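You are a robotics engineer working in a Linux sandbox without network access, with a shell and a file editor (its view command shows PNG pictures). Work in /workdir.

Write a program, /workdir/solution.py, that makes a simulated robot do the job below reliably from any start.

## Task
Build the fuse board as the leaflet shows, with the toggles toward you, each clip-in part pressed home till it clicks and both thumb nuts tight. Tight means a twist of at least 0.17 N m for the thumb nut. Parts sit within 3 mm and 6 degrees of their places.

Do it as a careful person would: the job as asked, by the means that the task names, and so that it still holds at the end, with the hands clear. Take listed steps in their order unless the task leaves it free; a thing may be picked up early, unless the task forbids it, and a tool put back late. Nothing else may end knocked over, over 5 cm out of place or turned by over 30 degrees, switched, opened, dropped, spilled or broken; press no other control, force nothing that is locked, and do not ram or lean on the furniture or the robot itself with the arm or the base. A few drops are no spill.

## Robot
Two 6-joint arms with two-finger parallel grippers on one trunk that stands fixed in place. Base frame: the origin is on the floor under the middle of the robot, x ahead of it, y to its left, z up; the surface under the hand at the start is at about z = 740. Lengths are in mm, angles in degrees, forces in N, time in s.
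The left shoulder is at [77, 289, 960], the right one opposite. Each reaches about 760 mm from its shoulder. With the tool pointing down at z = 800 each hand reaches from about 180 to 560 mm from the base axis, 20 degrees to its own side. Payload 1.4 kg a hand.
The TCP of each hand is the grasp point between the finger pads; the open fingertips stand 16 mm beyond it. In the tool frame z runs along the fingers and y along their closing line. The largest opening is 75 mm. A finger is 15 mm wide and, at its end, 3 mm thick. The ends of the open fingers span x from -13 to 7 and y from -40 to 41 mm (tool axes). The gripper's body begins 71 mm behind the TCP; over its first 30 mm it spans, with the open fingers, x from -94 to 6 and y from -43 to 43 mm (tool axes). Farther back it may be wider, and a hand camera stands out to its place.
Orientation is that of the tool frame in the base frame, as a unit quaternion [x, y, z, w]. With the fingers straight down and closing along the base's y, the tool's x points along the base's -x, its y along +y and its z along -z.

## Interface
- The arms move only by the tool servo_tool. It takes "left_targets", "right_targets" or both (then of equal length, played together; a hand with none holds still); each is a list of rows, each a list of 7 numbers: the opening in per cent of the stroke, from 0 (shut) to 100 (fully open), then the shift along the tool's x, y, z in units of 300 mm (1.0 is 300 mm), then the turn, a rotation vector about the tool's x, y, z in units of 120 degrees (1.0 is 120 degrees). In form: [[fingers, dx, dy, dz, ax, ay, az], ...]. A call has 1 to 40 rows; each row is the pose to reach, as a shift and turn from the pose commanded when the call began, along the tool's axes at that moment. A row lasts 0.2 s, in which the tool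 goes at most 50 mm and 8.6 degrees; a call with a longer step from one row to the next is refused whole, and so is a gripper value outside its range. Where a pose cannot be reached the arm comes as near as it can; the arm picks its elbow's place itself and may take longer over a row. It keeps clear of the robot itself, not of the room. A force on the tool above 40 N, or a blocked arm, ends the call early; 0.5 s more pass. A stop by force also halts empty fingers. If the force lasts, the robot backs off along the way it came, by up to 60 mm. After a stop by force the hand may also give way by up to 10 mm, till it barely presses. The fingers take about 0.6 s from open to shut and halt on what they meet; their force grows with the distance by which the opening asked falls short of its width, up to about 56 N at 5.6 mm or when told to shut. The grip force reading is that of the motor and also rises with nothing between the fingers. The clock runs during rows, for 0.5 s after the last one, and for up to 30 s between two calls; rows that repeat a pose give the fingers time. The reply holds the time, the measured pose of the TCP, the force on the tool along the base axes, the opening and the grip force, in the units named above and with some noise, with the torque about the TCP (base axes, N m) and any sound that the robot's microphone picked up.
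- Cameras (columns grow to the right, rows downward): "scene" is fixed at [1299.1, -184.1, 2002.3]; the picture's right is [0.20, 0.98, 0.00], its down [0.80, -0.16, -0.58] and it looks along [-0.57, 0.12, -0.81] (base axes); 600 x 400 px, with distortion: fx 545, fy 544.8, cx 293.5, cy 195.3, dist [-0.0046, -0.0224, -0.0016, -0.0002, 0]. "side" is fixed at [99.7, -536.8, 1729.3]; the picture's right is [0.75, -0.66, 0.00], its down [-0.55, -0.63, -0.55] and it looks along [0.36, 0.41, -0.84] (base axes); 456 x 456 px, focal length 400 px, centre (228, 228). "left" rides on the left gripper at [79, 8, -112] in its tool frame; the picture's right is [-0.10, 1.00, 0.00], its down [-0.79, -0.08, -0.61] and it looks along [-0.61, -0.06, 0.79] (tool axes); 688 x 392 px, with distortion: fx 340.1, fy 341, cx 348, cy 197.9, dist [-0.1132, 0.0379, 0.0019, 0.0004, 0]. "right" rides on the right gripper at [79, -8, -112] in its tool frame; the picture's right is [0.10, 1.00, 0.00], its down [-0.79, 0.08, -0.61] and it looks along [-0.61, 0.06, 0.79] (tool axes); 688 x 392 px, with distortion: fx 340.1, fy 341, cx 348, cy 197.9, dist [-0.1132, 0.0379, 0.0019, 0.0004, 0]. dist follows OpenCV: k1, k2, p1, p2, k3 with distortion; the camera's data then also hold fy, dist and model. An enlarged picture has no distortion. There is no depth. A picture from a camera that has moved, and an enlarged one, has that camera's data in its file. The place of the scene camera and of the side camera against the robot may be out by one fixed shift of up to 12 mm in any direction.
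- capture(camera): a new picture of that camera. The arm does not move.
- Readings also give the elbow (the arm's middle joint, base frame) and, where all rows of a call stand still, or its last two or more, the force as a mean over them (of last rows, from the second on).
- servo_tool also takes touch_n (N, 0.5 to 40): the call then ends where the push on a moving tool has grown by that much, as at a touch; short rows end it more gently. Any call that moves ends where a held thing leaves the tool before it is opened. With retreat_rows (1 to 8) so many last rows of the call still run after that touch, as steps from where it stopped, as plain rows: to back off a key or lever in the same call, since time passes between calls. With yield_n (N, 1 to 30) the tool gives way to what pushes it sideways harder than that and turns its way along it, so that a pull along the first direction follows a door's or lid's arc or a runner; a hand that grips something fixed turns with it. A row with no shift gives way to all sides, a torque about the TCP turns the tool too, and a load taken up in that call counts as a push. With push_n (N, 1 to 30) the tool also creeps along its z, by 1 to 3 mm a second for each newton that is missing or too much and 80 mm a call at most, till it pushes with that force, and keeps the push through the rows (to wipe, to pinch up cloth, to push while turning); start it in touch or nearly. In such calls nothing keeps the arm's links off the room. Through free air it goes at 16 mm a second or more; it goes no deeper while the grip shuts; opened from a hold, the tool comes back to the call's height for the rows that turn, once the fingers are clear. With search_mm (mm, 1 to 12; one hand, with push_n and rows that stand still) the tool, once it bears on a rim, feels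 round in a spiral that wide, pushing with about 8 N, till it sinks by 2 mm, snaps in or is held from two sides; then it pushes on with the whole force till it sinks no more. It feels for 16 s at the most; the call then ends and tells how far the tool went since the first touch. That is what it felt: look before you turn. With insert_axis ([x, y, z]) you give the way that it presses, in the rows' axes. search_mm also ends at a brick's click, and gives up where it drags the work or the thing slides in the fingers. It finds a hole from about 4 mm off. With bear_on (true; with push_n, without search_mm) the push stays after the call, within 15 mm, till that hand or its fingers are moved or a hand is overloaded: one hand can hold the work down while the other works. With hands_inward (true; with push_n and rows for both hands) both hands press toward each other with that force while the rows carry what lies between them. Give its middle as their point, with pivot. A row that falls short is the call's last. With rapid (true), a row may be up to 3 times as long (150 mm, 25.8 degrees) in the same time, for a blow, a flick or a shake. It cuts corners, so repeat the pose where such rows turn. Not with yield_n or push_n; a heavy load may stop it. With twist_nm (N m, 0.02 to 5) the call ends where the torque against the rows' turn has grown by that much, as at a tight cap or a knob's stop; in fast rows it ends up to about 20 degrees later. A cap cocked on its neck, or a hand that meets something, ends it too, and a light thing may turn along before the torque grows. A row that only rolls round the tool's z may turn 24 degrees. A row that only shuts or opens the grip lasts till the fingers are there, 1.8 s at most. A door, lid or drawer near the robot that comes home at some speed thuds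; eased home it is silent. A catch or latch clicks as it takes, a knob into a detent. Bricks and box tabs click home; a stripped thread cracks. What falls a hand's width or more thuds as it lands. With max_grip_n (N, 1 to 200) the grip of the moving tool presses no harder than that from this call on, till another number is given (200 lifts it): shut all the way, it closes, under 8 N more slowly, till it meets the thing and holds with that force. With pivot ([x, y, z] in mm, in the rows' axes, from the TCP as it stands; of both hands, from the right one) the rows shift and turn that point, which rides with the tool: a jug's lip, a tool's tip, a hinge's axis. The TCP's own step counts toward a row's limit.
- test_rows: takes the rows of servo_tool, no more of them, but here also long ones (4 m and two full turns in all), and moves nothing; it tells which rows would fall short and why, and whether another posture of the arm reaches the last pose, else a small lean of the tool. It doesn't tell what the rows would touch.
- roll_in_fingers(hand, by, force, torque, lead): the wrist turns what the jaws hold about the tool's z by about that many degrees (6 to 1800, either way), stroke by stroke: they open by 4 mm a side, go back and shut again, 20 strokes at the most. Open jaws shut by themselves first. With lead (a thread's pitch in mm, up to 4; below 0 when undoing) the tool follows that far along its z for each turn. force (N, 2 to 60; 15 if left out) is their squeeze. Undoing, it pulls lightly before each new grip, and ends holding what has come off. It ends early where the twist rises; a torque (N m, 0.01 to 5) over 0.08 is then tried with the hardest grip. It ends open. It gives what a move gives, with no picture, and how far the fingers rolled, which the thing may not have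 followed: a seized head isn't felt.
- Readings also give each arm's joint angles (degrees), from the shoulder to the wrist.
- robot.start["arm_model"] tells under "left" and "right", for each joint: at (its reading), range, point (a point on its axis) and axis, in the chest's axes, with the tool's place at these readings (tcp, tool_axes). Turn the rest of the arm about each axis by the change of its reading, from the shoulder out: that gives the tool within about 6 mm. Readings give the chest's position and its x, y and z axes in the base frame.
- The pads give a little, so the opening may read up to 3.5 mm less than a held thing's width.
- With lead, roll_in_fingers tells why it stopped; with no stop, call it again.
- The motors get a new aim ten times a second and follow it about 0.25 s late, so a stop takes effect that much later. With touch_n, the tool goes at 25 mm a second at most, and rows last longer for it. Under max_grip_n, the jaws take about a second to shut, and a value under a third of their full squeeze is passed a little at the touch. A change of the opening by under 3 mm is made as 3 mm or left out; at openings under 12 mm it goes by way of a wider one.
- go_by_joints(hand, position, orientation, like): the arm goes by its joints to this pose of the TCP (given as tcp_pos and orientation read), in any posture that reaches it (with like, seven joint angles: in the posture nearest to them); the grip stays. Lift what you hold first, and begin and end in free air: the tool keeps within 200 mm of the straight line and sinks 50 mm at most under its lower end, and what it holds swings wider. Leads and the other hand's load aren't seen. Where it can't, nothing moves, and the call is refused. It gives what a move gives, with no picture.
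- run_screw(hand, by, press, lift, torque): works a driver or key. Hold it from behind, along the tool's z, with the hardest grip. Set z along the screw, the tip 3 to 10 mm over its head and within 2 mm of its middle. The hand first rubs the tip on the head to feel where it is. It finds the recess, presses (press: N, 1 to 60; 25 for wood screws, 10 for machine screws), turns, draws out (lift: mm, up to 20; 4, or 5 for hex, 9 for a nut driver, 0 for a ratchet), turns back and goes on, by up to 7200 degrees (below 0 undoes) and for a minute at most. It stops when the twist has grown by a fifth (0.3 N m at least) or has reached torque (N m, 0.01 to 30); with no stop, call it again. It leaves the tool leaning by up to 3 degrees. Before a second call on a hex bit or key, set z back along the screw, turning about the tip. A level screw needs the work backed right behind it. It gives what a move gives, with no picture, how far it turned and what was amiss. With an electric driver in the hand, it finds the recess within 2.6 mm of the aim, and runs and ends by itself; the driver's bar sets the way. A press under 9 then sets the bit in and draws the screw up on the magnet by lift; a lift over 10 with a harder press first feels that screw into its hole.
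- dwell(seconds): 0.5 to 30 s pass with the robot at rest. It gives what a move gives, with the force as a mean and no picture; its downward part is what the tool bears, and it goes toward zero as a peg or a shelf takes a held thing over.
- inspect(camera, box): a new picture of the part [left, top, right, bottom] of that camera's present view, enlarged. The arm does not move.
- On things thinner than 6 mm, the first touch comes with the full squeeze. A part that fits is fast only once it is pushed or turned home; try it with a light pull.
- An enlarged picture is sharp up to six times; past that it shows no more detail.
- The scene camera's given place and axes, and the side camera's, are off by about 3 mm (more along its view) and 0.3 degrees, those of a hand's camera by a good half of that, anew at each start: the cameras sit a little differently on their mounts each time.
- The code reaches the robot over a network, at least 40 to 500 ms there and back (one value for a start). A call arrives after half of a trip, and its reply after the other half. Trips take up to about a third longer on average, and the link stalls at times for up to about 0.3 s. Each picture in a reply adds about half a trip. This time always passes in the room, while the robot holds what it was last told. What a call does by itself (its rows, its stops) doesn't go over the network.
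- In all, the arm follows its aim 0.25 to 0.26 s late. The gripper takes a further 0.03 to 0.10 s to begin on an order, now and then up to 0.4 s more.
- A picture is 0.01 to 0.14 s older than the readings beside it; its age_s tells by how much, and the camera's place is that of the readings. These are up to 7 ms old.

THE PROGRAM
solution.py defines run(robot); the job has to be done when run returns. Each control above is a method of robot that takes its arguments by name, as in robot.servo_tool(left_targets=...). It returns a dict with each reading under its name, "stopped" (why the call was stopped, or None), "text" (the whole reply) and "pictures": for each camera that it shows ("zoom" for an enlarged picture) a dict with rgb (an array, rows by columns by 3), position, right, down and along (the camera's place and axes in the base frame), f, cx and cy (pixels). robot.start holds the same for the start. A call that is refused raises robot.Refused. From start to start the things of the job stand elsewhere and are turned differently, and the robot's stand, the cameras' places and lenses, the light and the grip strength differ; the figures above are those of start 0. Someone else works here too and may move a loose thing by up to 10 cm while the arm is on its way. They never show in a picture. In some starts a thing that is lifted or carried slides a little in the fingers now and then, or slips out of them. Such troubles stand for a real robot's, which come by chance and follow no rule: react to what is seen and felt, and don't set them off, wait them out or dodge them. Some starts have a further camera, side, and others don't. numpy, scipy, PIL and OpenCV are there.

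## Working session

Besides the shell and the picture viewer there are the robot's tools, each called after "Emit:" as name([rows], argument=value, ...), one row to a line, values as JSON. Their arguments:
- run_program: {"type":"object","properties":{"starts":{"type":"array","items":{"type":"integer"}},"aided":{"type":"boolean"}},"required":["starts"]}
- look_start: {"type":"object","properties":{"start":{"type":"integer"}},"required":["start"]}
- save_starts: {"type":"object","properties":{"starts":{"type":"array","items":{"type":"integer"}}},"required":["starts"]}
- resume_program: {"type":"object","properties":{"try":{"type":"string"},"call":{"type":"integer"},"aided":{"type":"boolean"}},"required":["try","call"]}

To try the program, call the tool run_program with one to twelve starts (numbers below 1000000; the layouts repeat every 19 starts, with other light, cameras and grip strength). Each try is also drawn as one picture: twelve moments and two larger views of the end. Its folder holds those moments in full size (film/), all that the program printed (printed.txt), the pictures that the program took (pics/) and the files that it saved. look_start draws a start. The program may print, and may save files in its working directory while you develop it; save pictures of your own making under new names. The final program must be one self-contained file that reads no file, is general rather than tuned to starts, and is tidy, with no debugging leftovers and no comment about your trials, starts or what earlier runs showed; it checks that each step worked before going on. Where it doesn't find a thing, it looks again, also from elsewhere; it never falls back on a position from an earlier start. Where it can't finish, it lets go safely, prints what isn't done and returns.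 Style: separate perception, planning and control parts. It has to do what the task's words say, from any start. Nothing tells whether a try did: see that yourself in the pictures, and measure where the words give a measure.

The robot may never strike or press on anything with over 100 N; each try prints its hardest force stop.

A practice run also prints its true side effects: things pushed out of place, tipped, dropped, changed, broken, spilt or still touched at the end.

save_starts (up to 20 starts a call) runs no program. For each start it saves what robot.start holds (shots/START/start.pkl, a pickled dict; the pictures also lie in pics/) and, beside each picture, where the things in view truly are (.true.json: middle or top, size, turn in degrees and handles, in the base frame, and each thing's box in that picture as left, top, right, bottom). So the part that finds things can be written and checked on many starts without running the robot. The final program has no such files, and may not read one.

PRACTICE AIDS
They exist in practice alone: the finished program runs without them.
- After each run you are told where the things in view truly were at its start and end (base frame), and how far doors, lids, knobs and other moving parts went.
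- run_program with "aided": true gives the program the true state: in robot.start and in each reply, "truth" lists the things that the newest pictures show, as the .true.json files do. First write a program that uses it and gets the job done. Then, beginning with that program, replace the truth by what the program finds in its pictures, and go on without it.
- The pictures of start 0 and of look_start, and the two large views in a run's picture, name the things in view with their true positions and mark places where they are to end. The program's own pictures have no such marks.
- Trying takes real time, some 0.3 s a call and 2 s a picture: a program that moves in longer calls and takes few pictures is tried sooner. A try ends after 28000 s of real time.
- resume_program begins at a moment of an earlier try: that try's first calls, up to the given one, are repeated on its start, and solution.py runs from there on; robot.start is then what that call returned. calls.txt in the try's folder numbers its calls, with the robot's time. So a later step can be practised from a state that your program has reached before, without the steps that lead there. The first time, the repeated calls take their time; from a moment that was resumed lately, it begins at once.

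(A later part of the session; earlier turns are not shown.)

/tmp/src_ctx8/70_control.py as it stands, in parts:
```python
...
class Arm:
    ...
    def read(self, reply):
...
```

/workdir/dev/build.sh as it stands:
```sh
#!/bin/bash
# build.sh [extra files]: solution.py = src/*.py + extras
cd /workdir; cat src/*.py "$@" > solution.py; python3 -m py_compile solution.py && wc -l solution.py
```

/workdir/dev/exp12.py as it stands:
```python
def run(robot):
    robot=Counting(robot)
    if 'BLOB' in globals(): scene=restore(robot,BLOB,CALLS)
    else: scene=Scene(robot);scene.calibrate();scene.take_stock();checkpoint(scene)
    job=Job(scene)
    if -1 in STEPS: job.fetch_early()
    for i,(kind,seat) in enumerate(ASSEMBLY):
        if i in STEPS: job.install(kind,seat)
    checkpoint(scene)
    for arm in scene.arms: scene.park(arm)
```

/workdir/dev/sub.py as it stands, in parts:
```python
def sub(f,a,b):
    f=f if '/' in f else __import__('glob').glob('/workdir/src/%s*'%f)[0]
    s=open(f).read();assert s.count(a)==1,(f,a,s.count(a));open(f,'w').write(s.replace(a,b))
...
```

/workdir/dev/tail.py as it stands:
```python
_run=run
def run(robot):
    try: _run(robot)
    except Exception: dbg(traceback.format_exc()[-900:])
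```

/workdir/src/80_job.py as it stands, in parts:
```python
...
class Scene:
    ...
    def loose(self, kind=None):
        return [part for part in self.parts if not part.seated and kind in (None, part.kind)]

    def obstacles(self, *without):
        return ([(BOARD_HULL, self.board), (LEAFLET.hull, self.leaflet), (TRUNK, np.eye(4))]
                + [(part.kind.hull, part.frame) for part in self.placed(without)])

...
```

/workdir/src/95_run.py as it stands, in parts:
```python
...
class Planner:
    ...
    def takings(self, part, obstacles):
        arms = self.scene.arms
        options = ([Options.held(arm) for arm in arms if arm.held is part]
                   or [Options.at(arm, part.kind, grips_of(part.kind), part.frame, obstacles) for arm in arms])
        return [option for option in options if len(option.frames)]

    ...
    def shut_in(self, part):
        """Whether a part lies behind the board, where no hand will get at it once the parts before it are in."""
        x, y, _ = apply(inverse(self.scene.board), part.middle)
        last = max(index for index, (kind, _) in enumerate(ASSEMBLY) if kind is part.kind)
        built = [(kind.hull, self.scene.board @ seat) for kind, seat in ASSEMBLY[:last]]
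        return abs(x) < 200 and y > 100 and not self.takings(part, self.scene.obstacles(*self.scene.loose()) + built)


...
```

```bash
cd /workdir; cat src/80_job.py src/90_hands.py
```

```text
# ======================================================================================
# The scene: what is known about the things on the table, and how it is kept true
# ======================================================================================

# Bearing from the shoulder, distance from it, height, yaw and lean of a hand that looks over its half of the table.
LOOKOUTS = ((25, 250, 1040, 0, 8), (-5, 260, 1080, 0, 14), (-35, 280, 1080, 0, 14),
            (-10, 330, 960, 70, -10), (10, 330, 960, -70, -10), (-20, 400, 1030, 30, 14))
GOOD_FIT, HELD_FIT = .38, .3
HOLD_SPREAD = np.array([1, .5, 1, 1.2, 2.5, 1.2])


@dataclass(eq=False)
class Part:
    kind: Kind
    frame: np.ndarray
    seated: bool = False

    @property
    def middle(self):
        return apply(self.frame, self.kind.shape.middle)

    @property
    def corners(self):
        return apply(self.frame, self.kind.hull.corners)


class Scene:
    def __init__(self, robot):
        self.calibration = Calibration(pose(rot_z(-90), (480, 0, TABLE)))
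        self.arms = [Arm(robot, name, self.calibration) for name in SIDES]
        self.cameras = Cameras(robot, self.arms)
        self.leaflet = self.board @ shift(0, 170, 0)
        self.parts = []

    @property
    def board(self):
        return self.calibration.board

    @property
    def area(self):
        """The part of the bench round the board where things can lie."""
        return self.board[:2, 3:] + [[-300, 400], [-600, 600]]

    def other(self, arm):
        return self.arms[arm is self.arms[0]]

    def placed(self, without):
        for arm in self.arms:
            if arm.held:
                arm.held.frame = arm.tool @ inverse(arm.hold)
        return [part for part in self.parts if part not in without]

    def loose(self, kind=None):
        return [part for part in self.parts if not part.seated and kind in (None, part.kind)]

    def obstacles(self, *without):
        return ([(BOARD_HULL, self.board), (LEAFLET.hull, self.leaflet), (TRUNK, np.eye(4))]
                + [(part.kind.hull, part.frame) for part in self.placed(without)])

    def scenery(self, *without):
        return [(BOARD, self.board), (LEAFLET.shape, self.leaflet)] + [(part.kind.shape, part.frame) for part in self.placed(without)]

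    def travel(self, arm, posture, opening=None):
        load = arm.held and apply(inverse(arm.hold), arm.held.kind.skin)
        obstacles = self.obstacles(arm.held) + self.other(arm).body()
        arm.model.base = arm.model.usual_base
        arm.follow(plan_route(arm, arm.joints, posture, max(arm.width, opening or 0), obstacles, load), opening=opening)

    def park(self, arm):
        if np.abs(arm.joints - arm.home).max() > 8:
            self.travel(arm, arm.home)

    def sight_board(self, arm, view, doubt):
        """Fit the board in a hand's picture and let that improve the calibration."""
        fit = fit_pose([view], BOARD, self.board, doubt * np.array([9, 9, 9, 2.5, 2.5, 2.5]), pivot=view.frame)
        fit = fit_pose([view], BOARD, fit.frame, (3, 3, 3, 1, 1, 1), pivot=fit.frame, count=600)
        if fit.score > .4 and fit.points > 150:
            self.calibration.add(arm.side, arm.motors, arm.slack, view.frame, fit)
            return True
        return False

    def calibrate(self):
        for arm in self.arms:
            arm.anchor()
            self.park(arm)
        fit = find_board(self.cameras.take('scene', cube_round(np.array([480, 0, TABLE]), 330)))
        self.calibration.restart(pose(rot_z(heading(fit.frame[:3, 0])), (*fit.frame[:2, 3], TABLE)))
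        self.leaflet = self.board @ shift(0, 170, 0)
        for arm in self.arms:
            eyes, seen = [], 0
            while seen < 6 and len(eyes) < 10:
                target = self.board[:3, 3] + 20 * Z
                self.travel(arm, plan_viewpoint(arm, target, max(220, 340 - 30 * seen), self.obstacles(), eyes))
                view = self.cameras.take(arm.name)
                eyes.append(view.frame[:3, 3])
                seen += self.sight_board(arm, view, max(.25, 1 / (1 + seen)))
            self.park(arm)
        for name in self.cameras.fixed:
            view = self.cameras.take(name, apply(self.board, BOARD.corners))
            fit = fit_pose([view], BOARD, self.board, (8, 8, 8, .3, .3, .3), pivot=view.frame)
            if fit.score > GOOD_FIT:
                self.cameras.corrections[name] = self.board @ inverse(fit.frame)

    def overview(self):
        """Pictures of the whole table from the fixed cameras and from both hands."""
        views = []
        for name in self.cameras.fixed:
            for x, y in itertools.product((-115, 175), (-400, 0, 400)):
                tile = self.board[:3, 3] + (x, y, 0) + list(itertools.product((-170, 170), (-230, 230), (0, 70)))
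                views.append(self.cameras.take(name, tile, 6))
        for arm in self.arms:
            for bearing, distance, height, yaw, lean in LOOKOUTS:
                place = (60, 300 * arm.side, height) + rot_z(bearing * arm.side) @ X * distance
                posture = arm.model.solve(pose(pointing_down((bearing + yaw) * arm.side, lean), place))
                if arm.model.margins(posture).min() > 1:
                    self.travel(arm, posture)
                    views.append(self.cameras.take(arm.name))
            self.park(arm)
        return views

    def take_stock(self):
        """Look over the whole table for the parts that are not yet fitted."""
        views, self.parts = self.overview(), [part for part in self.parts if part.seated]
        known = [(BOARD_HULL, self.board), (TRUNK, np.eye(4))] + [(part.kind.hull, part.frame) for part in self.parts]
        self.cameras.rebalance(views, known)
        survey = Survey(views, known)
        self.leaflet = find_leaflet(survey.best_views(LEAFLET.shape, self.board @ shift(0, 225, 0), 5), self.board)
        survey.accept(LEAFLET, self.leaflet)
        wanted = [kind for kind, _ in ASSEMBLY]
        for part in self.parts:
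            wanted.remove(part.kind)
        self.parts += [Part(kind, frame) for kind, frame, _ in survey.find_all(wanted, self.area)]

    def search(self, part):
        """Find a part anew near its last place."""
        spot, eyes = np.r_[part.middle[:2], TABLE + 15], []
        arm = self.arms[int(spot[1] < 0)]
        self.parts.remove(part)
        views = []
        for _ in range(3):
            self.travel(arm, plan_viewpoint(arm, spot, 270, self.obstacles(), eyes))
            views.append(self.cameras.take(arm.name))
            eyes.append(views[-1].frame[:3, 3])
        views += [self.cameras.take(name, cube_round(spot, 170), 6) for name in self.cameras.fixed]
        score, frame = Survey(views, self.obstacles()).find(part.kind, spot[:2, None] + [-150, 150])
        if score < LEAST_MATCH:
            raise Trouble(f'the {part.kind.name} is not to be found')
        part.frame = frame
        self.parts.append(part)

    def match(self, view, part, frame, spread, pivot=None):
        """Fit a part to a picture; the score tells how well both edges and colour agree."""
        others = self.scenery(part)
        fit = fit_pose([view], part.kind.shape, frame, spread, others, pivot)
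        fit.score *= min(1, fit.points / 40) * min(1, .4 + key_share(view, part.kind, fit.frame, others))
        return fit

    def relocate(self, part, view):
        """Bring a loose part's pose up to date from a close picture. Returns whether it is still about where it was."""
        kind, middle = part.kind, shift(part.middle)
        guesses = [part.frame]
        if not kind.round:
            guesses += [middle @ pose(rot_z(180)) @ inverse(middle) @ part.frame, part.frame @ pose(rot_z(180))]
        guesses = [guess for index, guess in enumerate(guesses) if all(distance_between(kind, guess, other) > 1 for other in guesses[:index])]
        for doubt in (4, 12):
            spread = (doubt, doubt, 1.5, .4, .4, .01 if kind.round else 2 + doubt)
            fits = [self.match(view, part, guess, spread) for guess in guesses]
            guess, best = max(zip(guesses, fits), key=lambda pair: pair[1].score + .03 * (pair[1] is fits[0]))
            if best.score > GOOD_FIT:
                frame = weigh_fits(kind.shape, guess, middle, np.diag(np.square((20, 20, 1, .2, .2, 20))), [(view, best)], 110 / kind.shape.radius)
                stayed, part.frame = distance_between(kind, frame, part.frame) < 9, frame
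                return stayed
        raise Lost(part, 'is not where it was')

    def refit_held(self, arm, views):
        """Measure how a part sits in the fingers. A picture only tells where it is across the line of sight."""
        part, pads = arm.held, arm.tool @ shift(0, 0, 8)
        frame = arm.tool @ inverse(arm.hold)
        slide = unit(pads[2, :3] * (1, 0, 1))
        for doubt in (1, 3):
            spread = HOLD_SPREAD * (doubt, 1, doubt, 1, doubt, 1)
            fits = [self.match(view, part, frame, spread * (2.5, 2, 2.5, 1, 1.5, 1), pads) for view in views]
            if fits[0].score > HELD_FIT:
                break
        else:
            raise Trouble(f'the {part.kind.name} does not sit in the fingers as it should')
        good = [(view, fit) for view, fit in zip(views, fits) if fit.score > HELD_FIT]
        part.frame = weigh_fits(part.kind.shape, frame, pads, doubt_matrix(spread, 1.5 * doubt * slide), good,
                                150 / part.kind.shape.radius if len(views) > 1 else 20)
        arm.hold = inverse(part.frame) @ arm.tool

    def register(self, arm):
        """Set an arm's model right for the place at hand by its picture of the board. Returns the picture."""
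        view = self.cameras.take(arm.name)
        built = Shape(BOARD.solids + [solid.moved(inverse(self.board) @ part.frame) for part in self.parts
                                      if part.seated for solid in part.kind.shape.solids])
        loose = [(part.kind.shape, part.frame) for part in self.placed(()) if not part.seated]
        fit = fit_pose([view], built, self.board, (1.2, 1.2, 1.2, .25, .25, .25), loose, view.frame, 1200)
        if fit.score > .3:
            arm.model.base = self.board @ inverse(fit.frame) @ arm.model.base
            arm.sighted(view, False)
        return view


# ======================================================================================
# Control: taking, passing, setting down and seating parts
# ======================================================================================

class Handler:
    def __init__(self, scene):
        self.scene, self.cameras = scene, scene.cameras

    def look_at_held(self, arm, fixed=()):
        if abs(arm.width - arm.held_width) > 4.5:
            raise arm.loss()
        corners = apply(arm.tool @ inverse(arm.hold), arm.held.kind.hull.corners)
        views = [self.cameras.take(arm.name, corners, 2.5)] + [self.cameras.take(name, corners, 6) for name in fixed]
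        self.scene.refit_held(arm, views)

    @staticmethod
    def reach(arm, hover, goal, tolerance):
        """Go straight from a pose in the clear to a goal."""
        arm.settle(hover, 12 * unit(hover[:3, 3] - goal[:3, 3]), 1.5, 2)
        arm.move(goal, 40)
        for _ in range(2):
            if norm(arm.tool[:3, 3] - goal[:3, 3]) > tolerance:
                arm.move(goal, SLOW)

    def close_on(self, arm, part, hold, width):
        arm.grip(0, part.kind.squeeze)
        if abs(arm.width + 1 - width) > 4:
            raise Trouble(f'the fingers did not close on the {part.kind.name} as they should')
        miss = untwist(inverse(part.frame @ hold) @ arm.tool)
        arm.held, arm.hold, arm.held_width = part, hold @ twist(miss * (1, 0, 1, 0, 1, 0)), arm.width

    def let_go(self, arm):
        """Open the fingers and draw them back. Returns the part."""
        part, opening = arm.held, min(STROKE, arm.width + 1 + 2 * FINGER_GAP)
        arm.anchor()
        part.frame, arm.held = arm.tool @ inverse(arm.hold), None
        arm.grip(opening)
        self.withdraw(arm)
        return part

    def withdraw(self, arm):
        """Draw an empty hand back into the clear."""
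        if arm.opening == 0:
            arm.grip(min(STROKE, max(arm.width + 1 + 2 * FINGER_GAP, 24)))
        obstacles = self.scene.obstacles() + self.scene.other(arm).body()
        if clearances(arm, arm.joints[None], [arm.width], obstacles, 20)[0] < 15:
            arm.move(plan_approach(arm, arm.tool, arm.width, obstacles), 50, free=False)

    def lift(self, arm):
        load = apply(inverse(arm.hold), arm.held.kind.skin)
        arm.move(plan_approach(arm, arm.tool, arm.width, self.scene.obstacles(arm.held), Z[None], load), 50, free=False)

    def approach(self, part, move, opening):
        """Go near a part and look at it. Returns a pose in the clear and the tool's pose at the part."""
        scene, arm, hold = self.scene, move.arm, move.grip.tools
        part.frame = move.start
        scene.park(scene.other(arm))
        hover = plan_approach(arm, part.frame @ hold, opening, scene.obstacles())
        scene.travel(arm, arm.posture(hover), opening)
        if not scene.relocate(part, self.cameras.take(arm.name)):
            raise Trouble(f'the {part.kind.name} lies otherwise than was thought')
        part.frame = min(part.frame @ part.kind.twins, key=lambda frame: norm(untwist(inverse(move.start) @ frame)))
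        return shift(hover[:3, 3] - (move.start @ hold)[:3, 3]) @ part.frame @ hold, part.frame @ hold

    def take(self, part, move):
        arm = move.arm
        self.reach(arm, *self.approach(part, move, min(STROKE, move.grip.widths + 2 * FINGER_GAP)), 2)
        self.close_on(arm, part, move.grip.tools, move.grip.widths)
        self.lift(arm)
        self.look_at_held(arm)

    def drag(self, part, move):
        arm, slide = move.arm, move.goal[:3, 3] - move.start[:3, 3]
        hover, touch = self.approach(part, move, 0)
        self.reach(arm, hover, shift(5 * Z) @ touch, 3)
        for share, speed in ((0, SLOW), (.5, 40), (1, 40)):
            tool = shift(share * slide) @ touch
            push = arm.lean(-5 * Z + 3 * unit(share * slide), apply(tool, FINGERTIP * Z), arm.posture(tool))
            arm.move(tool, speed, free=False, push=push)
        part.frame = shift((arm.tool - touch)[:3, 3] * (1, 1, 0)) @ part.frame
        arm.anchor()
        arm.move(shift(25 * Z) @ arm.tool, 50, free=False)
        self.withdraw(arm)
        self.scene.search(part)

    def hover_over(self, arm, frame):
        """Carry the held part to a place straight above a pose. Returns the height."""
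        load = apply(inverse(arm.hold), arm.held.kind.skin)
        hover = plan_approach(arm, frame @ arm.hold, arm.width, self.scene.obstacles(arm.held), Z[None], load)
        self.scene.travel(arm, arm.posture(hover))
        return hover[2, 3] - (frame @ arm.hold)[2, 3]

    def set_down(self, arm, frame):
        height = self.hover_over(arm, frame)
        self.look_at_held(arm)
        arm.settle(shift(height * Z) @ frame @ arm.hold, 12 * Z, 1.5)
        arm.move(shift(8 * Z) @ frame @ arm.hold, 50)
        arm.move(shift(-2 * Z) @ frame @ arm.hold, SLOW, free=False)
        part = self.let_go(arm)
        part.frame = frame
        self.scene.relocate(part, self.cameras.take(arm.name))

    def hand_over(self, giver, frame, grip):
        scene, taker, part = self.scene, self.scene.other(giver), giver.held
        scene.travel(giver, giver.posture(frame @ giver.hold))
        self.look_at_held(giver)
        opening, back = min(STROKE, grip.widths + 2 * FINGER_GAP), shift(0, 0, -45)
        scene.travel(taker, taker.posture(giver.tool @ inverse(giver.hold) @ grip.tools @ back), opening)
        frame = giver.tool @ inverse(giver.hold)
        fit = scene.match(self.cameras.take(taker.name), part, frame, (3, 3, 3, 1.5, 1.5, 1.5))
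        part.frame = fit.frame if fit.score > HELD_FIT else frame
        goal = part.frame @ grip.tools
        self.reach(taker, goal @ back, goal, 2)
        self.close_on(taker, part, grip.tools, grip.widths)
        giver.held = None
        giver.grip(min(STROKE, giver.width + 1 + 2 * FINGER_GAP))
        giver.move(giver.tool @ back, 50, free=False)
        scene.park(giver)
        self.look_at_held(taker)

    def line_up(self, arm, frame, tolerance, fixed=()):
        """Hold a part still at a pose over the board, as checked by the cameras."""
        corners = arm.held.kind.hull.corners
        for attempt in range(6):
            self.scene.register(arm)
            self.look_at_held(arm, () if attempt else fixed)
            misses = apply(arm.held.frame, corners) - apply(frame, corners)
            if norm(misses * (1, 1, .5)).max() < tolerance * (1 + attempt / 6):
                return
            arm.settle(frame @ arm.hold, 12 * Z, 1, 2)
        raise Trouble(f'the {arm.held.kind.name} cannot be held still over its seat')

    def enter(self, arm, seat):
        """Bring the held part into its seat, as far as it goes without force."""
        scene, part = self.scene, arm.held
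        place, turn = scene.board @ shift(seat[:3, 3]), pose(seat[:3, :3])
        for share in (1, .6, .3):
            way = plan_entry(arm, ways_in(part.kind, seat, share), place, turn @ arm.hold, scene.obstacles(part))
            if way:
                break
        else:
            raise Trouble(f'the {part.kind.name} cannot be brought to its seat with this grip')
        first = place @ way[0][0] @ turn
        height = self.hover_over(arm, first)
        self.line_up(arm, shift(height * Z) @ first, 3.5, self.cameras.fixed)
        arm.move(first @ arm.hold, 40)
        self.line_up(arm, first, 2.2)
        for step, force in way[1:]:
            arm.move(place @ step @ turn @ arm.hold, SLOW, free=False, push=arm.lean(place[:3, :3] @ force, place[:3, 3]))
        return place[:3, :3] @ (way[-1][1] * (.5, .5, 0))

    def raise_grip(self, arm, frame):
        """Where the fingers would keep a part from going home, take it again a little higher."""
        tools = pose(place=np.outer(np.arange(7), Z)) @ frame @ arm.hold
        room = clearances(arm, arm.model.solve(tools), [arm.width], self.scene.obstacles(arm.held), 2.5)
        if room[0] < min(1.2, room[-1] - 1):
            part, width = arm.held, arm.width + 1
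            arm.anchor()
            arm.held = None
            arm.grip(width + 7)
            arm.move(shift(Z) @ tools[room.argmax()], SLOW, free=False)
            part.frame = shift(Z) @ frame
            self.close_on(arm, part, inverse(frame) @ tools[room.argmax()], width)

    def clip_in(self, arm, seat):
        scene, part, clicks = self.scene, arm.held, arm.clicks
        aside = self.enter(arm, seat)
        if arm.clicks == clicks:
            self.raise_grip(arm, scene.board @ seat)
            arm.press((scene.board @ seat)[:3, 3], aside)
        if arm.clicks == clicks:
            self.lift(arm)
            raise Trouble(f'the {part.kind.name} did not click')
        self.let_go(arm)
        part.frame, part.seated = scene.board @ seat, True

    def lay_on(self, arm, seat):
        """Put the hood over the rail's parts and the studs."""
        scene, part = self.scene, arm.held
        self.enter(arm, seat)
        arm.anchor()
        if apply(inverse(scene.board @ seat) @ arm.tool @ inverse(arm.hold), part.kind.hull.corners[:4])[:, 2].mean() > 2.5:
            self.lift(arm)
            raise Trouble(f'the {part.kind.name} did not go down')
        self.let_go(arm)
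        part.frame, part.seated = scene.board @ seat, True

    def start_nut(self, arm, stroke):
        """Set the held nut on its stud, give it one stroke, and try it with a light pull."""
        above, stroke = (shift((THREAD_LENGTH + height) * Z) @ stroke for height in (8, 0))
        self.line_up(arm, shift(self.hover_over(arm, above[0]) * Z) @ above[0], 3.5, self.cameras.fixed)
        arm.move(above[0] @ arm.hold, 40)
        self.line_up(arm, above[0], 1.4)
        down = arm.lean(-3 * Z, stroke[0, :3, 3])
        arm.move(stroke[0] @ arm.hold, SLOW, free=False, push=down)
        for piece in np.array_split(stroke[1:], len(stroke) // 8):
            down = arm.lean(-3 * Z, stroke[0, :3, 3], arm.posture(piece[-1] @ arm.hold))
            arm.follow([arm.posture(frame @ arm.hold) for frame in piece], STEADY, free=False, push=down)
        height = arm.tool[2, 3]
        arm.move(shift(4 * Z) @ stroke[-1] @ arm.hold, SLOW, free=False, push=-down)
        caught = arm.tool[2, 3] - height < 5
        arm.anchor()
        if not caught:
            self.lift(arm)
            raise Trouble('the thumb nut did not catch its thread')

    @staticmethod
    def take_again(arm, tools):
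        """Open the fingers round a nut, turn back to the first of some tool poses, and shut them."""
        arm.grip(24 + 2 * FINGER_GAP + 3)
        nearest = np.argmin(norm(arm.model.solve(tools) - arm.joints))
        arm.follow([arm.posture(tool) for tool in tools[nearest::-1]])
        arm.grip(0, NUT.squeeze)

    def screw_on(self, arm, seat):
        """Run a nut down by strokes till it stalls. The grip is set to slip well before the thread would strip."""
        scene, part = self.scene, arm.held
        stroke = plan_stroke(arm, scene.board @ seat, scene.obstacles(part))
        self.start_nut(arm, stroke)
        part.frame, part.seated, arm.held = scene.board @ seat, True, None
        turns, idle, twist = 5 * len(stroke) / 360, [], 0
        while twist < 1.5 * TIGHT and turns < 2 * THREAD_LENGTH / THREAD_PITCH:
            tools = shift(max(THREAD_LENGTH - turns * THREAD_PITCH, 0) * Z) @ stroke @ arm.hold
            self.take_again(arm, tools)
            try:
                arm.follow([arm.posture(tool) for tool in tools[1:]], free=False, twist_nm=2 * TIGHT)
                idle.append(arm.torque)
            except Trouble:
                arm.anchor()
            done = np.argmin(norm(arm.model.solve(tools) - arm.joints)) + 1
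            turns += 5 * done / 360
            if done < len(tools) - 1 or turns * THREAD_PITCH > THREAD_LENGTH + .5:
                twist, turns = self.tighten(arm, tools) - min(np.median(idle or [0]), .1), turns + .1
        arm.grip(24 + 2 * FINGER_GAP + 3)
        self.withdraw(arm)
        if twist < 1.5 * TIGHT:
            raise Trouble('the thumb nut does not get tight')

    def tighten(self, arm, tools):
        """Twist a stalled nut slowly till the fingers slip. Returns the greatest torque felt."""
        tools, torques = tools[max(0, len(tools) // 2 - 5):][:10], [0]
        self.take_again(arm, tools)
        try:
            for tool in tools[1:]:
                arm.follow([arm.posture(tool)], SLOW, free=False)
                torques.append(arm.torque)
        except Trouble:
            pass
        arm.anchor()
        return max(torques)
```

```bash
cd /workdir; cat src/70_control.py src/75_eyes.py; cat dev/sub.py dev/log.sh
```

```text
# ======================================================================================
# Control: one arm
# ======================================================================================

ROW_TIME = .2
AIM_LIMITS = JOINT_LIMITS + [.3, -.3] - np.outer(np.arange(6) == 2, (6, 0))
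FAST, STEADY, SLOW = 200, 90, 25        # mm per second
MOST_LEAD = 122                         # a command farther than this from the tool makes the robot stop as blocked


class Friction:
    """How far each joint's aim must lead for it to move: a band whose middle and half width are learnt."""

    def __init__(self):
        self.band = np.array([[0, .3], [-.3, .31], [-.2, .39], [0, 1.2], [0, 1], [0, .78]])
        self.doubt = np.tile(np.eye(2) * .04, (6, 1, 1))
        self.widening = np.zeros(6)

    def bear(self, torques):
        """The shoulder's and the elbow's bands widen with their loads."""
        self.widening[1:3] = .125 * np.abs(torques[1:3])

    def lead(self, ways):
        return self.band[:, 0] + ways * (self.band[:, 1] + self.widening)

    def drift(self, middle, width=0):
        self.doubt[:, 0, 0] += np.square(middle)
        self.doubt[:, 1, 1] += np.square(width)

    def learn(self, joint, way, lead, noise):
        row = np.array([1, way])
        gain = self.doubt[joint] @ row / (row @ self.doubt[joint] @ row + noise ** 2)
        self.band[joint] += gain * np.clip(lead - self.lead(way)[joint], -1.5, 1.5)
        self.doubt[joint] -= np.outer(gain, row @ self.doubt[joint])


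class Arm:
    """An arm with soft, sticky joints. 'Joints' are true angles, 'motors' their readings, 'aim' their command."""

    def __init__(self, robot, name, calibration):
        self.robot, self.name, self.side, self.calibration = robot, name, SIDES[name], calibration
        self.friction = Friction()
        self.motors, self.slack = None, np.zeros(6)
        self.read(robot.start)
        self.aim, self.aim_known = self.motors.copy(), False
        self.opening, self.squeeze, self.push, self.clicks = STROKE, 200, np.zeros(6), 0
        self.home = solve_joints(self.side, pose(pointing_down(20 * self.side), (290, 400 * self.side, 985)))
        self.held, self.hold, self.held_width = None, None, 0       # a part, the tool's pose in its frame, and the opening

    def read(self, reply):
        motors = np.array(reply[f'{self.name}_joint angles'], float)[[0, 1, 3, 4, 5, 6]]
        frames = arm_frames(self.side, motors)
        slopes = np.radians(levers(self.side, frames, frames[6, :3, 3]))
        motors += slopes @ np.linalg.solve(slopes.T @ slopes + 9 * np.eye(3), reply[f'{self.name}_tcp_pos'] - frames[6, :3, 3])
        if self.motors is not None:
            self.slack = np.clip(self.slack + (motors - self.motors) / np.maximum(GEAR_PLAY, .1), -1, 1)
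        self.motors, self.reply, self.width = motors, reply, reply[f'{self.name}_width']

    @property
    def model(self):
        return self.calibration.models[self.side]

    @property
    def joints(self):
        return self.model.joints(self.motors, self.slack)

    @property
    def tool(self):
        return self.model.tool(self.joints)

    @property
    def camera(self):
        return self.tool @ self.model.mount

    @property
    def torque(self):
        """How hard the tool is kept from turning clockwise about the vertical, in N m."""
        return self.reply[f'{self.name}_wrist_torque'][2]

    def body(self):
        return self.model.body(self.joints, self.width)

    def burden(self, joints):
        """The change of aim that bears the held part's weight."""
        if not self.held:
            return np.zeros(6)
        middle = apply(self.model.tool(joints) @ inverse(self.hold), self.held.kind.shape.middle)
        return self.lean(self.held.kind.weight * Z, middle, joints)

    def posture(self, tool):
        joints = self.model.solve(tool)
        if self.model.margins(joints).min() <= 0:
            raise Trouble(f'the {self.name} hand cannot reach a pose')
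        return joints

    def sighted(self, view, fresh=True):
        """Give a picture of the hand's camera its true pose. A fresh picture's own readings are the newest."""
        if fresh:
            self.motors = solve_joints(self.side, view.frame @ inverse(CAMERA_MOUNTS[self.side]))
        view.frame = self.camera
        view.blockers[:1] = [(hand_in_view(round(self.width + (2 if self.held else 0))), self.tool)]

    def anchor(self):
        """Take the strain out of the arm and make its command known again, by naming the pose where it stands."""
        tool, self.push = tool_pose(self.side, self.motors), np.zeros(6)
        try:
            self.read(self.robot.go_by_joints(hand=self.name, position=tool[:3, 3].tolist(),
                                              orientation=Rotation.from_matrix(tool[:3, :3]).as_quat().tolist(),
                                              like=np.insert(self.motors, 2, 0).tolist()))
        except self.robot.Refused:
            return
        self.aim, self.aim_known = solve_joints(self.side, tool), True

    def send(self, aims, openings=None, **options):
        """Play a list of aims as rows."""
        openings = np.broadcast_to(self.opening if openings is None else openings, len(aims))
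        rows, last = [], self.aim
        for aim, opening in zip(np.clip(aims, *AIM_LIMITS.T), openings):
            step = untwist(inverse(tool_pose(self.side, last)) @ tool_pose(self.side, aim))
            count = int(max(norm(step[:3]) / 46, norm(step[3:]) / 8)) + 1
            rows += [(between, opening) for between in np.linspace(last, aim, count + 1)[1:]]
            last = aim
        while rows:
            tools = inverse(tool_pose(self.side, self.aim)) @ tool_pose(self.side, [aim for aim, _ in rows[:40]])
            steps = untwist(tools)
            count = np.argmax(np.r_[norm(steps[:, 3:]) > 115, True] | np.r_[norm(steps[:, :3]) > 290, True])
            batch, rows = rows[:count], rows[count:]
            targets = np.c_[[opening / STROKE * 100 for _, opening in batch], steps[:count, :3] / 300, steps[:count, 3:] / 120]
            self.read(self.robot.servo_tool(**{f'{self.name}_targets': targets.tolist()}, **options))
            self.aim, self.opening = batch[-1]
            self.clicks += 'snap' in self.reply['text']
            if self.reply['stopped'] or 'out of reach' in self.reply['text']:
                self.aim, self.aim_known, self.push = self.motors.copy(), False, np.zeros(6)
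                if self.held and 'left the tool' in self.reply['text']:
                    raise self.loss()
                raise Trouble(self.reply['stopped'] or f'the {self.name} arm fell short')

    def loss(self):
        """Give up the held part as lost."""
        part, self.held = self.held, None
        part.frame = self.tool @ inverse(self.hold)
        return Lost(part, 'has slipped from the fingers')

    def aims_along(self, path, speed):
        """Aims that carry the joints through some postures, and the way that each joint goes last."""
        path = np.vstack([self.joints, *path])
        self.friction.bear(weight_torques(self.side, path[-1]))
        dense = np.vstack([path[:1]] + [np.linspace(a, b, int(np.abs(b - a).max() / 3) + 2)[1:] for a, b in zip(path, path[1:])])
        tools = tool_pose(self.side, dense)
        steps = untwist(inverse(tools[:-1]) @ tools[1:])
        lengths = np.r_[0, np.cumsum(np.max([norm(steps[:, :3]), 5.5 * norm(steps[:, 3:]), 5 * np.abs(np.diff(dense, axis=0)).max(1)], 0))]
        count = int(lengths[-1] / speed / ROW_TIME) + 1
        pace = np.r_[.6, np.ones(count), (.6, .3, .12) if speed > SLOW else ()]
        marks = np.cumsum(pace) / pace.sum() * lengths[-1]
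        goals = np.transpose([np.interp(marks, lengths, column) for column in dense.T])
        aims, ways, farthest, run = [], np.zeros(6), path[0].copy(), np.zeros(6)
        resting = np.clip(self.aim - self.push - self.motors - self.burden(path[0]), self.friction.lead(-.7), self.friction.lead(.7))
        for goal in goals:
            moves = ((goal - farthest) * ways > 0) | (np.abs(goal - farthest) > .1)
            turned = np.where(moves, np.sign(goal - farthest), ways)
            run = np.where(turned == ways, run, 0) + np.abs(goal - farthest) * moves
            ways, farthest = turned, np.where(moves, goal, farthest)
            lead = self.friction.lead(ways) + self.burden(goal) - self.model.excess(goal, ways)
            still = self.motors + self.burden(goal) + resting
            if not aims:
                aims.append(np.where(ways != 0, path[0] + lead, still))
            aims.append(np.where(ways != 0, farthest + lead, still))
        return aims + aims[-1:], ways * (run > .5)

    def follow(self, path, speed=FAST, opening=None, free=True, push=None, **options):
        """Go through some postures, with a push if given; in free air, learn from where the joints come to rest."""
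        before, push = self.motors, np.zeros(6) if push is None else push
        aims, ways = self.aims_along(path, speed)
        pushes, self.push = np.linspace(self.push, push, len(aims) - 1), push
        self.send(aims + pushes[np.r_[:len(pushes), -1]], opening, **options)
        travel = min(np.abs(self.motors - before).max(), 40)
        self.friction.drift(.04 + .004 * travel, .02 + .002 * travel)
        self.slack = np.where(ways != 0, ways, self.slack)
        leads = self.aim - self.motors - self.burden(self.joints)
        for joint in np.nonzero(ways * free)[0]:
            self.friction.learn(joint, ways[joint], leads[joint], .06 if speed <= SLOW else .15)

    def line(self, tool, start=None):
        """Postures along the straight way to a tool pose."""
        start = self.tool if start is None else start
        step = untwist(inverse(start) @ tool)
        count = int(max(norm(step[:3]) / 20, norm(step[3:]) / 8)) + 1
        return [self.posture(start @ twist(step * share)) for share in np.arange(1, count + 1) / count]

    def move(self, tool, speed=STEADY, **options):
        self.follow(self.line(tool), speed, **options)

    def settle(self, tool, run_up, tolerance=.6, tries=4, point=(0, 0, 0)):
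        """Come to rest at a pose exactly. Joints at rest jump when they start, so each try takes a run-up."""
        goal = self.posture(tool)
        back = np.nan_to_num(self.model.solve(shift(run_up) @ tool) - goal)
        back = np.where(back < 0, -1, 1) * np.maximum(np.abs(back), .8)
        for _ in range(tries):
            miss = untwist(shift(-np.array(point)) @ inverse(tool) @ self.tool @ shift(point))
            if norm(miss[:3]) < tolerance and norm(miss[3:]) < tolerance:
                break
            self.follow([goal + back], STEADY, free=False)
            self.follow([goal], SLOW)

    def grip(self, opening, squeeze=None):
        """Move the fingers alone."""
        options = {} if squeeze in (None, self.squeeze) else {'max_grip_n': squeeze}
        self.squeeze = squeeze or self.squeeze
        self.send([self.aim] * 4, opening, **options)

    def lean(self, force, point, joints=None):
        """The change of aim that makes the tool push with a force at a point."""
        frames = self.model.frames(self.joints if joints is None else joints)
        return np.degrees(levers(self.side, frames, point) @ force / JOINT_STIFFNESS)

    def press(self, point, aside):
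        """Press down at a point ever harder till something clicks, and ease off again."""
        start, clicks = self.motors, self.clicks
        try:
            for force in (8, 13, 17, 21, 25, 29, 33):
                push = self.lean(aside - force * Z, point)
                aim = start + push + self.friction.lead(np.clip(push, -1, 1))
                if self.clicks > clicks or norm((tool_pose(self.side, aim) - tool_pose(self.side, start))[:3, 3]) > MOST_LEAD:
                    break
                self.send(np.linspace(self.aim, aim, 4)[[1, 2, 3, 3]])
            for force in (22, 26, 30):
                if self.clicks == clicks and force > self.reply[f'{self.name}_ft_force'][2] - 2:
                    self.send([self.aim] * 12, push_n=force)
        except Lost:
            raise
        except Trouble:
            pass
        self.anchor()


# ======================================================================================
# Control: the cameras
# ======================================================================================

TABLE_SPOTS = np.array([(x, y, TABLE) for x in np.linspace(240, 700, 20) for y in np.linspace(-480, 480, 41)])


class Cameras:
    """Takes pictures and gives each its true pose, its colour balance and what of the robot hides its sight."""

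    def __init__(self, robot, arms):
        self.robot, self.arms = robot, {arm.name: arm for arm in arms}
        self.wide = {name: View(picture) for name, picture in robot.start['pictures'].items()}
        self.fixed = [name for name in self.wide if name not in self.arms]
        self.corrections = {name: np.eye(4) for name in self.fixed}
        self.balances = {name: wood_balance(view.colours(TABLE_SPOTS)) for name, view in self.wide.items()}

    def take(self, name, points=None, closest=4):
        """A picture, enlarged round some points if they are given."""
        wide, arm = self.wide[name], self.arms.get(name)
        if arm:
            wide.frame = arm.camera
        box = None if points is None else wide.box_round(points, closest)
        if box is None or box[2] - box[0] > .85 * wide.size[0]:
            view = View(self.robot.capture(camera=name)['pictures'][name])
        else:
            view = View(self.robot.inspect(camera=name, box=box)['pictures']['zoom'])
        view.camera, view.balance = name, self.balances[name]
        if arm:
            arm.sighted(view)
        else:
            view.frame = self.corrections[name] @ view.frame
        view.blockers += [thing for other in self.arms.values() if other is not arm for thing in other.body()]
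        return view

    def rebalance(self, views, known):
        """Set each camera's colour balance by the table top in its pictures."""
        for name in {view.camera for view in views}:
            own = [view for view in views if view.camera == name]
            colours = np.vstack([view.colours(TABLE_SPOTS[Swatch(view, known).at(TABLE_SPOTS) != UNSEEN]) for view in own])
            self.balances[name][:] = wood_balance(colours)
            for view in own:
                view.slopes.clear()
def sub(f,a,b):
    f=f if '/' in f else __import__('glob').glob('/workdir/src/%s*'%f)[0]
    s=open(f).read();assert s.count(a)==1,(f,a,s.count(a));open(f,'w').write(s.replace(a,b))
def between(f,a,b,new):
    f=f if '/' in f else __import__('glob').glob('/workdir/src/%s*'%f)[0]
    s=open(f).read();assert s.count(a)==1,(f,a,s.count(a));i=s.index(a);j=s.index(b,i+1) if b else len(s);open(f,'w').write(s[:i]+new+s[j:])
#!/bin/bash
# log.sh RUN [from] : condensed debug log
grep -v "refit\|register\|settle\|CHECK\|  grip \|match\|reach \[" /workdir/runs/$1*/dbg.txt -h | cut -c1-${3:-150} | tail -n +${2:-1}
```

```bash
cd /workdir; python3 - <<'E'
exec(open('dev/sub.py').read())
sub('95',"""        return abs(x) < 200 and y > 100 and not self.takings(part, self.scene.obstacles(*self.scene.loose()) + built)
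""","""        return abs(x) < 200 and y > 100 and all(option.grips.costs.min() > 8
                                                 for option in self.takings(part, self.scene.obstacles(*self.scene.loose()) + built))
""")
E
echo "VERB=0;STEPS=range(-1,19)" > dev/blob.py; dev/build.sh dev/hooks.py dev/exp12.py dev/blob.py dev/tail.py
```

```text
2524 solution.py
```

Emit:
run_program(starts=[0,13,14,7], aided=true)

```text
start 0: the program ran to its end; ended at 1013 s after 556 calls; force stops 0; side effects: fuse stop2 is still touched; picture: runs/045_start0/film.png
truly, at the start (base frame, mm): fuse board hood middle [681.0, 383.0, 772.0], turned -62.0 degrees; red toggle main switch middle [704.0, -395.0, 758.0], turned 148.0 degrees; blue toggle safety switch middle [370.0, -521.0, 758.0], turned -96.0 degrees; green toggle breaker middle [506.0, -345.0, 776.0], turned -84.0 degrees; orange toggle breaker middle [446.0, -208.0, 776.0], turned -77.0 degrees; black toggle breaker middle [481.0, -397.0, 776.0], turned -81.0 degrees; black toggle breaker middle [588.0, -390.0, 776.0], turned -90.0 degrees; purple toggle breaker middle [438.0, -269.0, 776.0], turned -67.0 degrees; yellow toggle breaker middle [462.0, -446.0, 776.0], turned -97.0 degrees; end stop middle [600.0, -248.0, 745.0], turned -64.0 degrees; end stop middle [532.0, -199.0, 745.0], turned 172.0 degrees; blue terminal bar middle [273.0, -298.0, 747.0], turned -94.0 degrees; green terminal bar middle [338.0, -160.0, 747.0], turned -74.0 degrees; cable grommet middle [292.0, 272.0, 752.0], turned 15.0 degrees; cable grommet middle [250.0, 376.0, 752.0], turned 55.0 degrees; cable grommet middle [357.0, 4.0, 752.0], turned 35.0 degrees
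truly, at the end (base frame, mm): fuse board hood middle [681.0, 383.0, 772.0], turned -62.0 degrees; red toggle main switch middle [704.0, -395.0, 758.0], turned 148.0 degrees; blue toggle safety switch middle [370.0, -521.0, 758.0], turned -96.0 degrees; green toggle breaker middle [506.0, -345.0, 776.0], turned -84.0 degrees; orange toggle breaker middle [446.0, -208.0, 776.0], turned -77.0 degrees; black toggle breaker middle [481.0, -397.0, 776.0], turned -81.0 degrees; black toggle breaker middle [588.0, -390.0, 776.0], turned -90.0 degrees; purple toggle breaker middle [438.0, -269.0, 776.0], turned -67.0 degrees; yellow toggle breaker middle [462.0, -446.0, 776.0], turned -97.0 degrees; end stop middle [600.0, -248.0, 745.0], turned -64.0 degrees; end stop middle [487.0, 104.0, 823.0], turned -89.0 degrees; blue terminal bar middle [413.0, 46.0, 769.0], turned 90.0 degrees; green terminal bar middle [413.0, -50.0, 769.0], turned 90.0 degrees; cable grommet middle [553.0, 0.0, 770.0], turned 64.0 degrees; cable grommet middle [553.0, -60.0, 770.0], turned 162.0 degrees; cable grommet middle [553.0, 60.0, 770.0], turned 21.0 degrees

start 13: the program ran to its end; ended at 1001 s after 495 calls; force stops 0; side effects: fuse stop1 is still touched; picture: runs/045_start13/film.png
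truly, at the start (base frame, mm): fuse board hood middle [723.0, 356.0, 772.0], turned -144.0 degrees; red toggle main switch middle [247.0, -330.0, 758.0], turned -171.0 degrees; blue toggle safety switch middle [330.0, -496.0, 758.0], turned 110.0 degrees; green toggle breaker middle [355.0, -341.0, 776.0], turned -99.0 degrees; orange toggle breaker middle [506.0, -171.0, 776.0], turned -87.0 degrees; black toggle breaker middle [497.0, -339.0, 776.0], turned -86.0 degrees; black toggle breaker middle [508.0, -405.0, 776.0], turned -89.0 degrees; purple toggle breaker middle [572.0, -239.0, 776.0], turned -59.0 degrees; yellow toggle breaker middle [616.0, -408.0, 776.0], turned -74.0 degrees; end stop middle [286.0, 36.0, 745.0], turned 9.0 degrees; end stop middle [636.0, -127.0, 745.0], turned -85.0 degrees; blue terminal bar middle [395.0, -234.0, 747.0], turned 23.0 degrees; green terminal bar middle [355.0, -43.0, 747.0], turned -84.0 degrees; cable grommet middle [434.0, 214.0, 752.0], turned -42.0 degrees; cable grommet middle [312.0, 100.0, 752.0], turned -20.0 degrees; cable grommet middle [205.0, 278.0, 752.0], turned -178.0 degrees
truly, at the end (base frame, mm): fuse board hood middle [723.0, 356.0, 772.0], turned -144.0 degrees; red toggle main switch middle [247.0, -330.0, 758.0], turned -171.0 degrees; blue toggle safety switch middle [330.0, -496.0, 758.0], turned 110.0 degrees; green toggle breaker middle [355.0, -341.0, 776.0], turned -99.0 degrees; orange toggle breaker middle [506.0, -171.0, 776.0], turned -87.0 degrees; black toggle breaker middle [497.0, -339.0, 776.0], turned -86.0 degrees; black toggle breaker middle [508.0, -405.0, 776.0], turned -89.0 degrees; purple toggle breaker middle [572.0, -239.0, 776.0], turned -59.0 degrees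; yellow toggle breaker middle [616.0, -408.0, 776.0], turned -74.0 degrees; end stop middle [486.0, 102.0, 821.0], turned 93.0 degrees; end stop middle [636.0, -127.0, 745.0], turned -85.0 degrees; blue terminal bar middle [413.0, 46.0, 769.0], turned 90.0 degrees; green terminal bar middle [413.0, -50.0, 769.0], turned 90.0 degrees; cable grommet middle [553.0, 60.0, 770.0], turned -54.0 degrees; cable grommet middle [553.0, 0.0, 770.0], turned 17.0 degrees; cable grommet middle [553.0, -60.0, 770.0], turned 26.0 degrees

start 14: the program ran to its end; ended at 1238 s after 551 calls; force stops 0; side effects: none; picture: runs/045_start14/film.png
truly, at the start (base frame, mm): fuse board hood middle [671.0, 312.0, 772.0], turned -10.0 degrees; red toggle main switch middle [580.0, -283.0, 758.0], turned -88.0 degrees; blue toggle safety switch middle [420.0, -555.0, 758.0], turned -53.0 degrees; green toggle breaker middle [502.0, -398.0, 776.0], turned -97.0 degrees; orange toggle breaker middle [521.0, -212.0, 776.0], turned -89.0 degrees; black toggle breaker middle [484.0, -441.0, 776.0], turned -93.0 degrees; black toggle breaker middle [604.0, -434.0, 776.0], turned -100.0 degrees; purple toggle breaker middle [470.0, -290.0, 776.0], turned -117.0 degrees; yellow toggle breaker middle [577.0, -492.0, 776.0], turned -85.0 degrees; end stop middle [301.0, -432.0, 745.0], turned 59.0 degrees; end stop middle [317.0, -139.0, 745.0], turned -136.0 degrees; blue terminal bar middle [803.0, -370.0, 747.0], turned 140.0 degrees; green terminal bar middle [387.0, -292.0, 747.0], turned -95.0 degrees; cable grommet middle [399.0, 303.0, 752.0], turned 0.0 degrees; cable grommet middle [436.0, 412.0, 752.0], turned -1.0 degrees; cable grommet middle [274.0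, 302.0, 752.0], turned 154.0 degrees
truly, at the end (base frame, mm): fuse board hood middle [671.0, 312.0, 772.0], turned -10.0 degrees; red toggle main switch middle [578.0, -280.0, 758.0], turned -83.0 degrees; blue toggle safety switch middle [420.0, -555.0, 758.0], turned -53.0 degrees; green toggle breaker middle [502.0, -398.0, 776.0], turned -97.0 degrees; orange toggle breaker middle [521.0, -212.0, 776.0], turned -89.0 degrees; black toggle breaker middle [484.0, -441.0, 776.0], turned -93.0 degrees; black toggle breaker middle [604.0, -434.0, 776.0], turned -100.0 degrees; purple toggle breaker middle [470.0, -290.0, 776.0], turned -117.0 degrees; yellow toggle breaker middle [577.0, -492.0, 776.0], turned -85.0 degrees; end stop middle [301.0, -432.0, 745.0], turned 59.0 degrees; end stop middle [317.0, -139.0, 745.0], turned -136.0 degrees; blue terminal bar middle [801.0, -374.0, 747.0], turned 139.0 degrees; green terminal bar middle [387.0, -292.0, 747.0], turned -95.0 degrees; cable grommet middle [399.0, 303.0, 752.0], turned 0.0 degrees; cable grommet middle [436.0, 412.0, 752.0], turned -1.0 degrees; cable grommet middle [274.0, 302.0, 752.0], turned 154.0 degrees

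start 7: the program ran to its end; ended at 3248 s after 1310 calls; force stops 0; side effects: none; picture: runs/045_start7/film.png
truly, at the start (base frame, mm): fuse board hood middle [774.0, 390.0, 772.0], turned -105.0 degrees; red toggle main switch middle [377.0, 34.0, 776.0], turned 142.0 degrees; blue toggle safety switch middle [650.0, -202.0, 758.0], turned 125.0 degrees; green toggle breaker middle [541.0, -288.0, 776.0], turned -87.0 degrees; orange toggle breaker middle [489.0, -150.0, 776.0], turned -105.0 degrees; black toggle breaker middle [499.0, -352.0, 776.0], turned -98.0 degrees; black toggle breaker middle [653.0, -336.0, 776.0], turned -81.0 degrees; purple toggle breaker middle [458.0, -201.0, 776.0], turned -100.0 degrees; yellow toggle breaker middle [720.0, -418.0, 776.0], turned -74.0 degrees; end stop middle [419.0, -270.0, 745.0], turned -91.0 degrees; end stop middle [721.0, -31.0, 745.0], turned 151.0 degrees; blue terminal bar middle [255.0, -187.0, 747.0], turned 124.0 degrees; green terminal bar middle [271.0, -381.0, 747.0], turned 71.0 degrees; cable grommet middle [336.0, 257.0, 752.0], turned 137.0 degrees; cable grommet middle [425.0, 366.0, 752.0], turned 44.0 degrees; cable grommet middle [584.0, 530.0, 752.0], turned -144.0 degrees
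truly, at the end (base frame, mm): fuse board hood middle [534.0, 51.0, 789.0], turned -90.0 degrees; red toggle main switch middle [535.0, 122.0, 796.0], turned -90.0 degrees; blue toggle safety switch middle [535.0, 86.0, 796.0], turned -90.0 degrees; green toggle breaker middle [535.0, 59.0, 796.0], turned -90.0 degrees; orange toggle breaker middle [535.0, 41.0, 796.0], turned -90.0 degrees; black toggle breaker middle [535.0, 23.0, 796.0], turned -90.0 degrees; black toggle breaker middle [535.0, 5.0, 796.0], turned -90.0 degrees; purple toggle breaker middle [535.0, -13.0, 796.0], turned -90.0 degrees; yellow toggle breaker middle [535.0, -31.0, 796.0], turned -90.0 degrees; end stop middle [535.0, -45.0, 777.0], turned -90.0 degrees; end stop middle [535.0, 146.0, 777.0], turned -90.0 degrees; blue terminal bar middle [463.0, 96.0, 769.0], turned -90.0 degrees; green terminal bar middle [463.0, 0.0, 769.0], turned 90.0 degrees; cable grommet middle [603.0, -10.0, 770.0], turned 149.0 degrees; cable grommet middle [603.0, 50.0, 770.0], turned 8.0 degrees; cable grommet middle [603.0, 110.0, 770.0], turned 147.0 degrees
```

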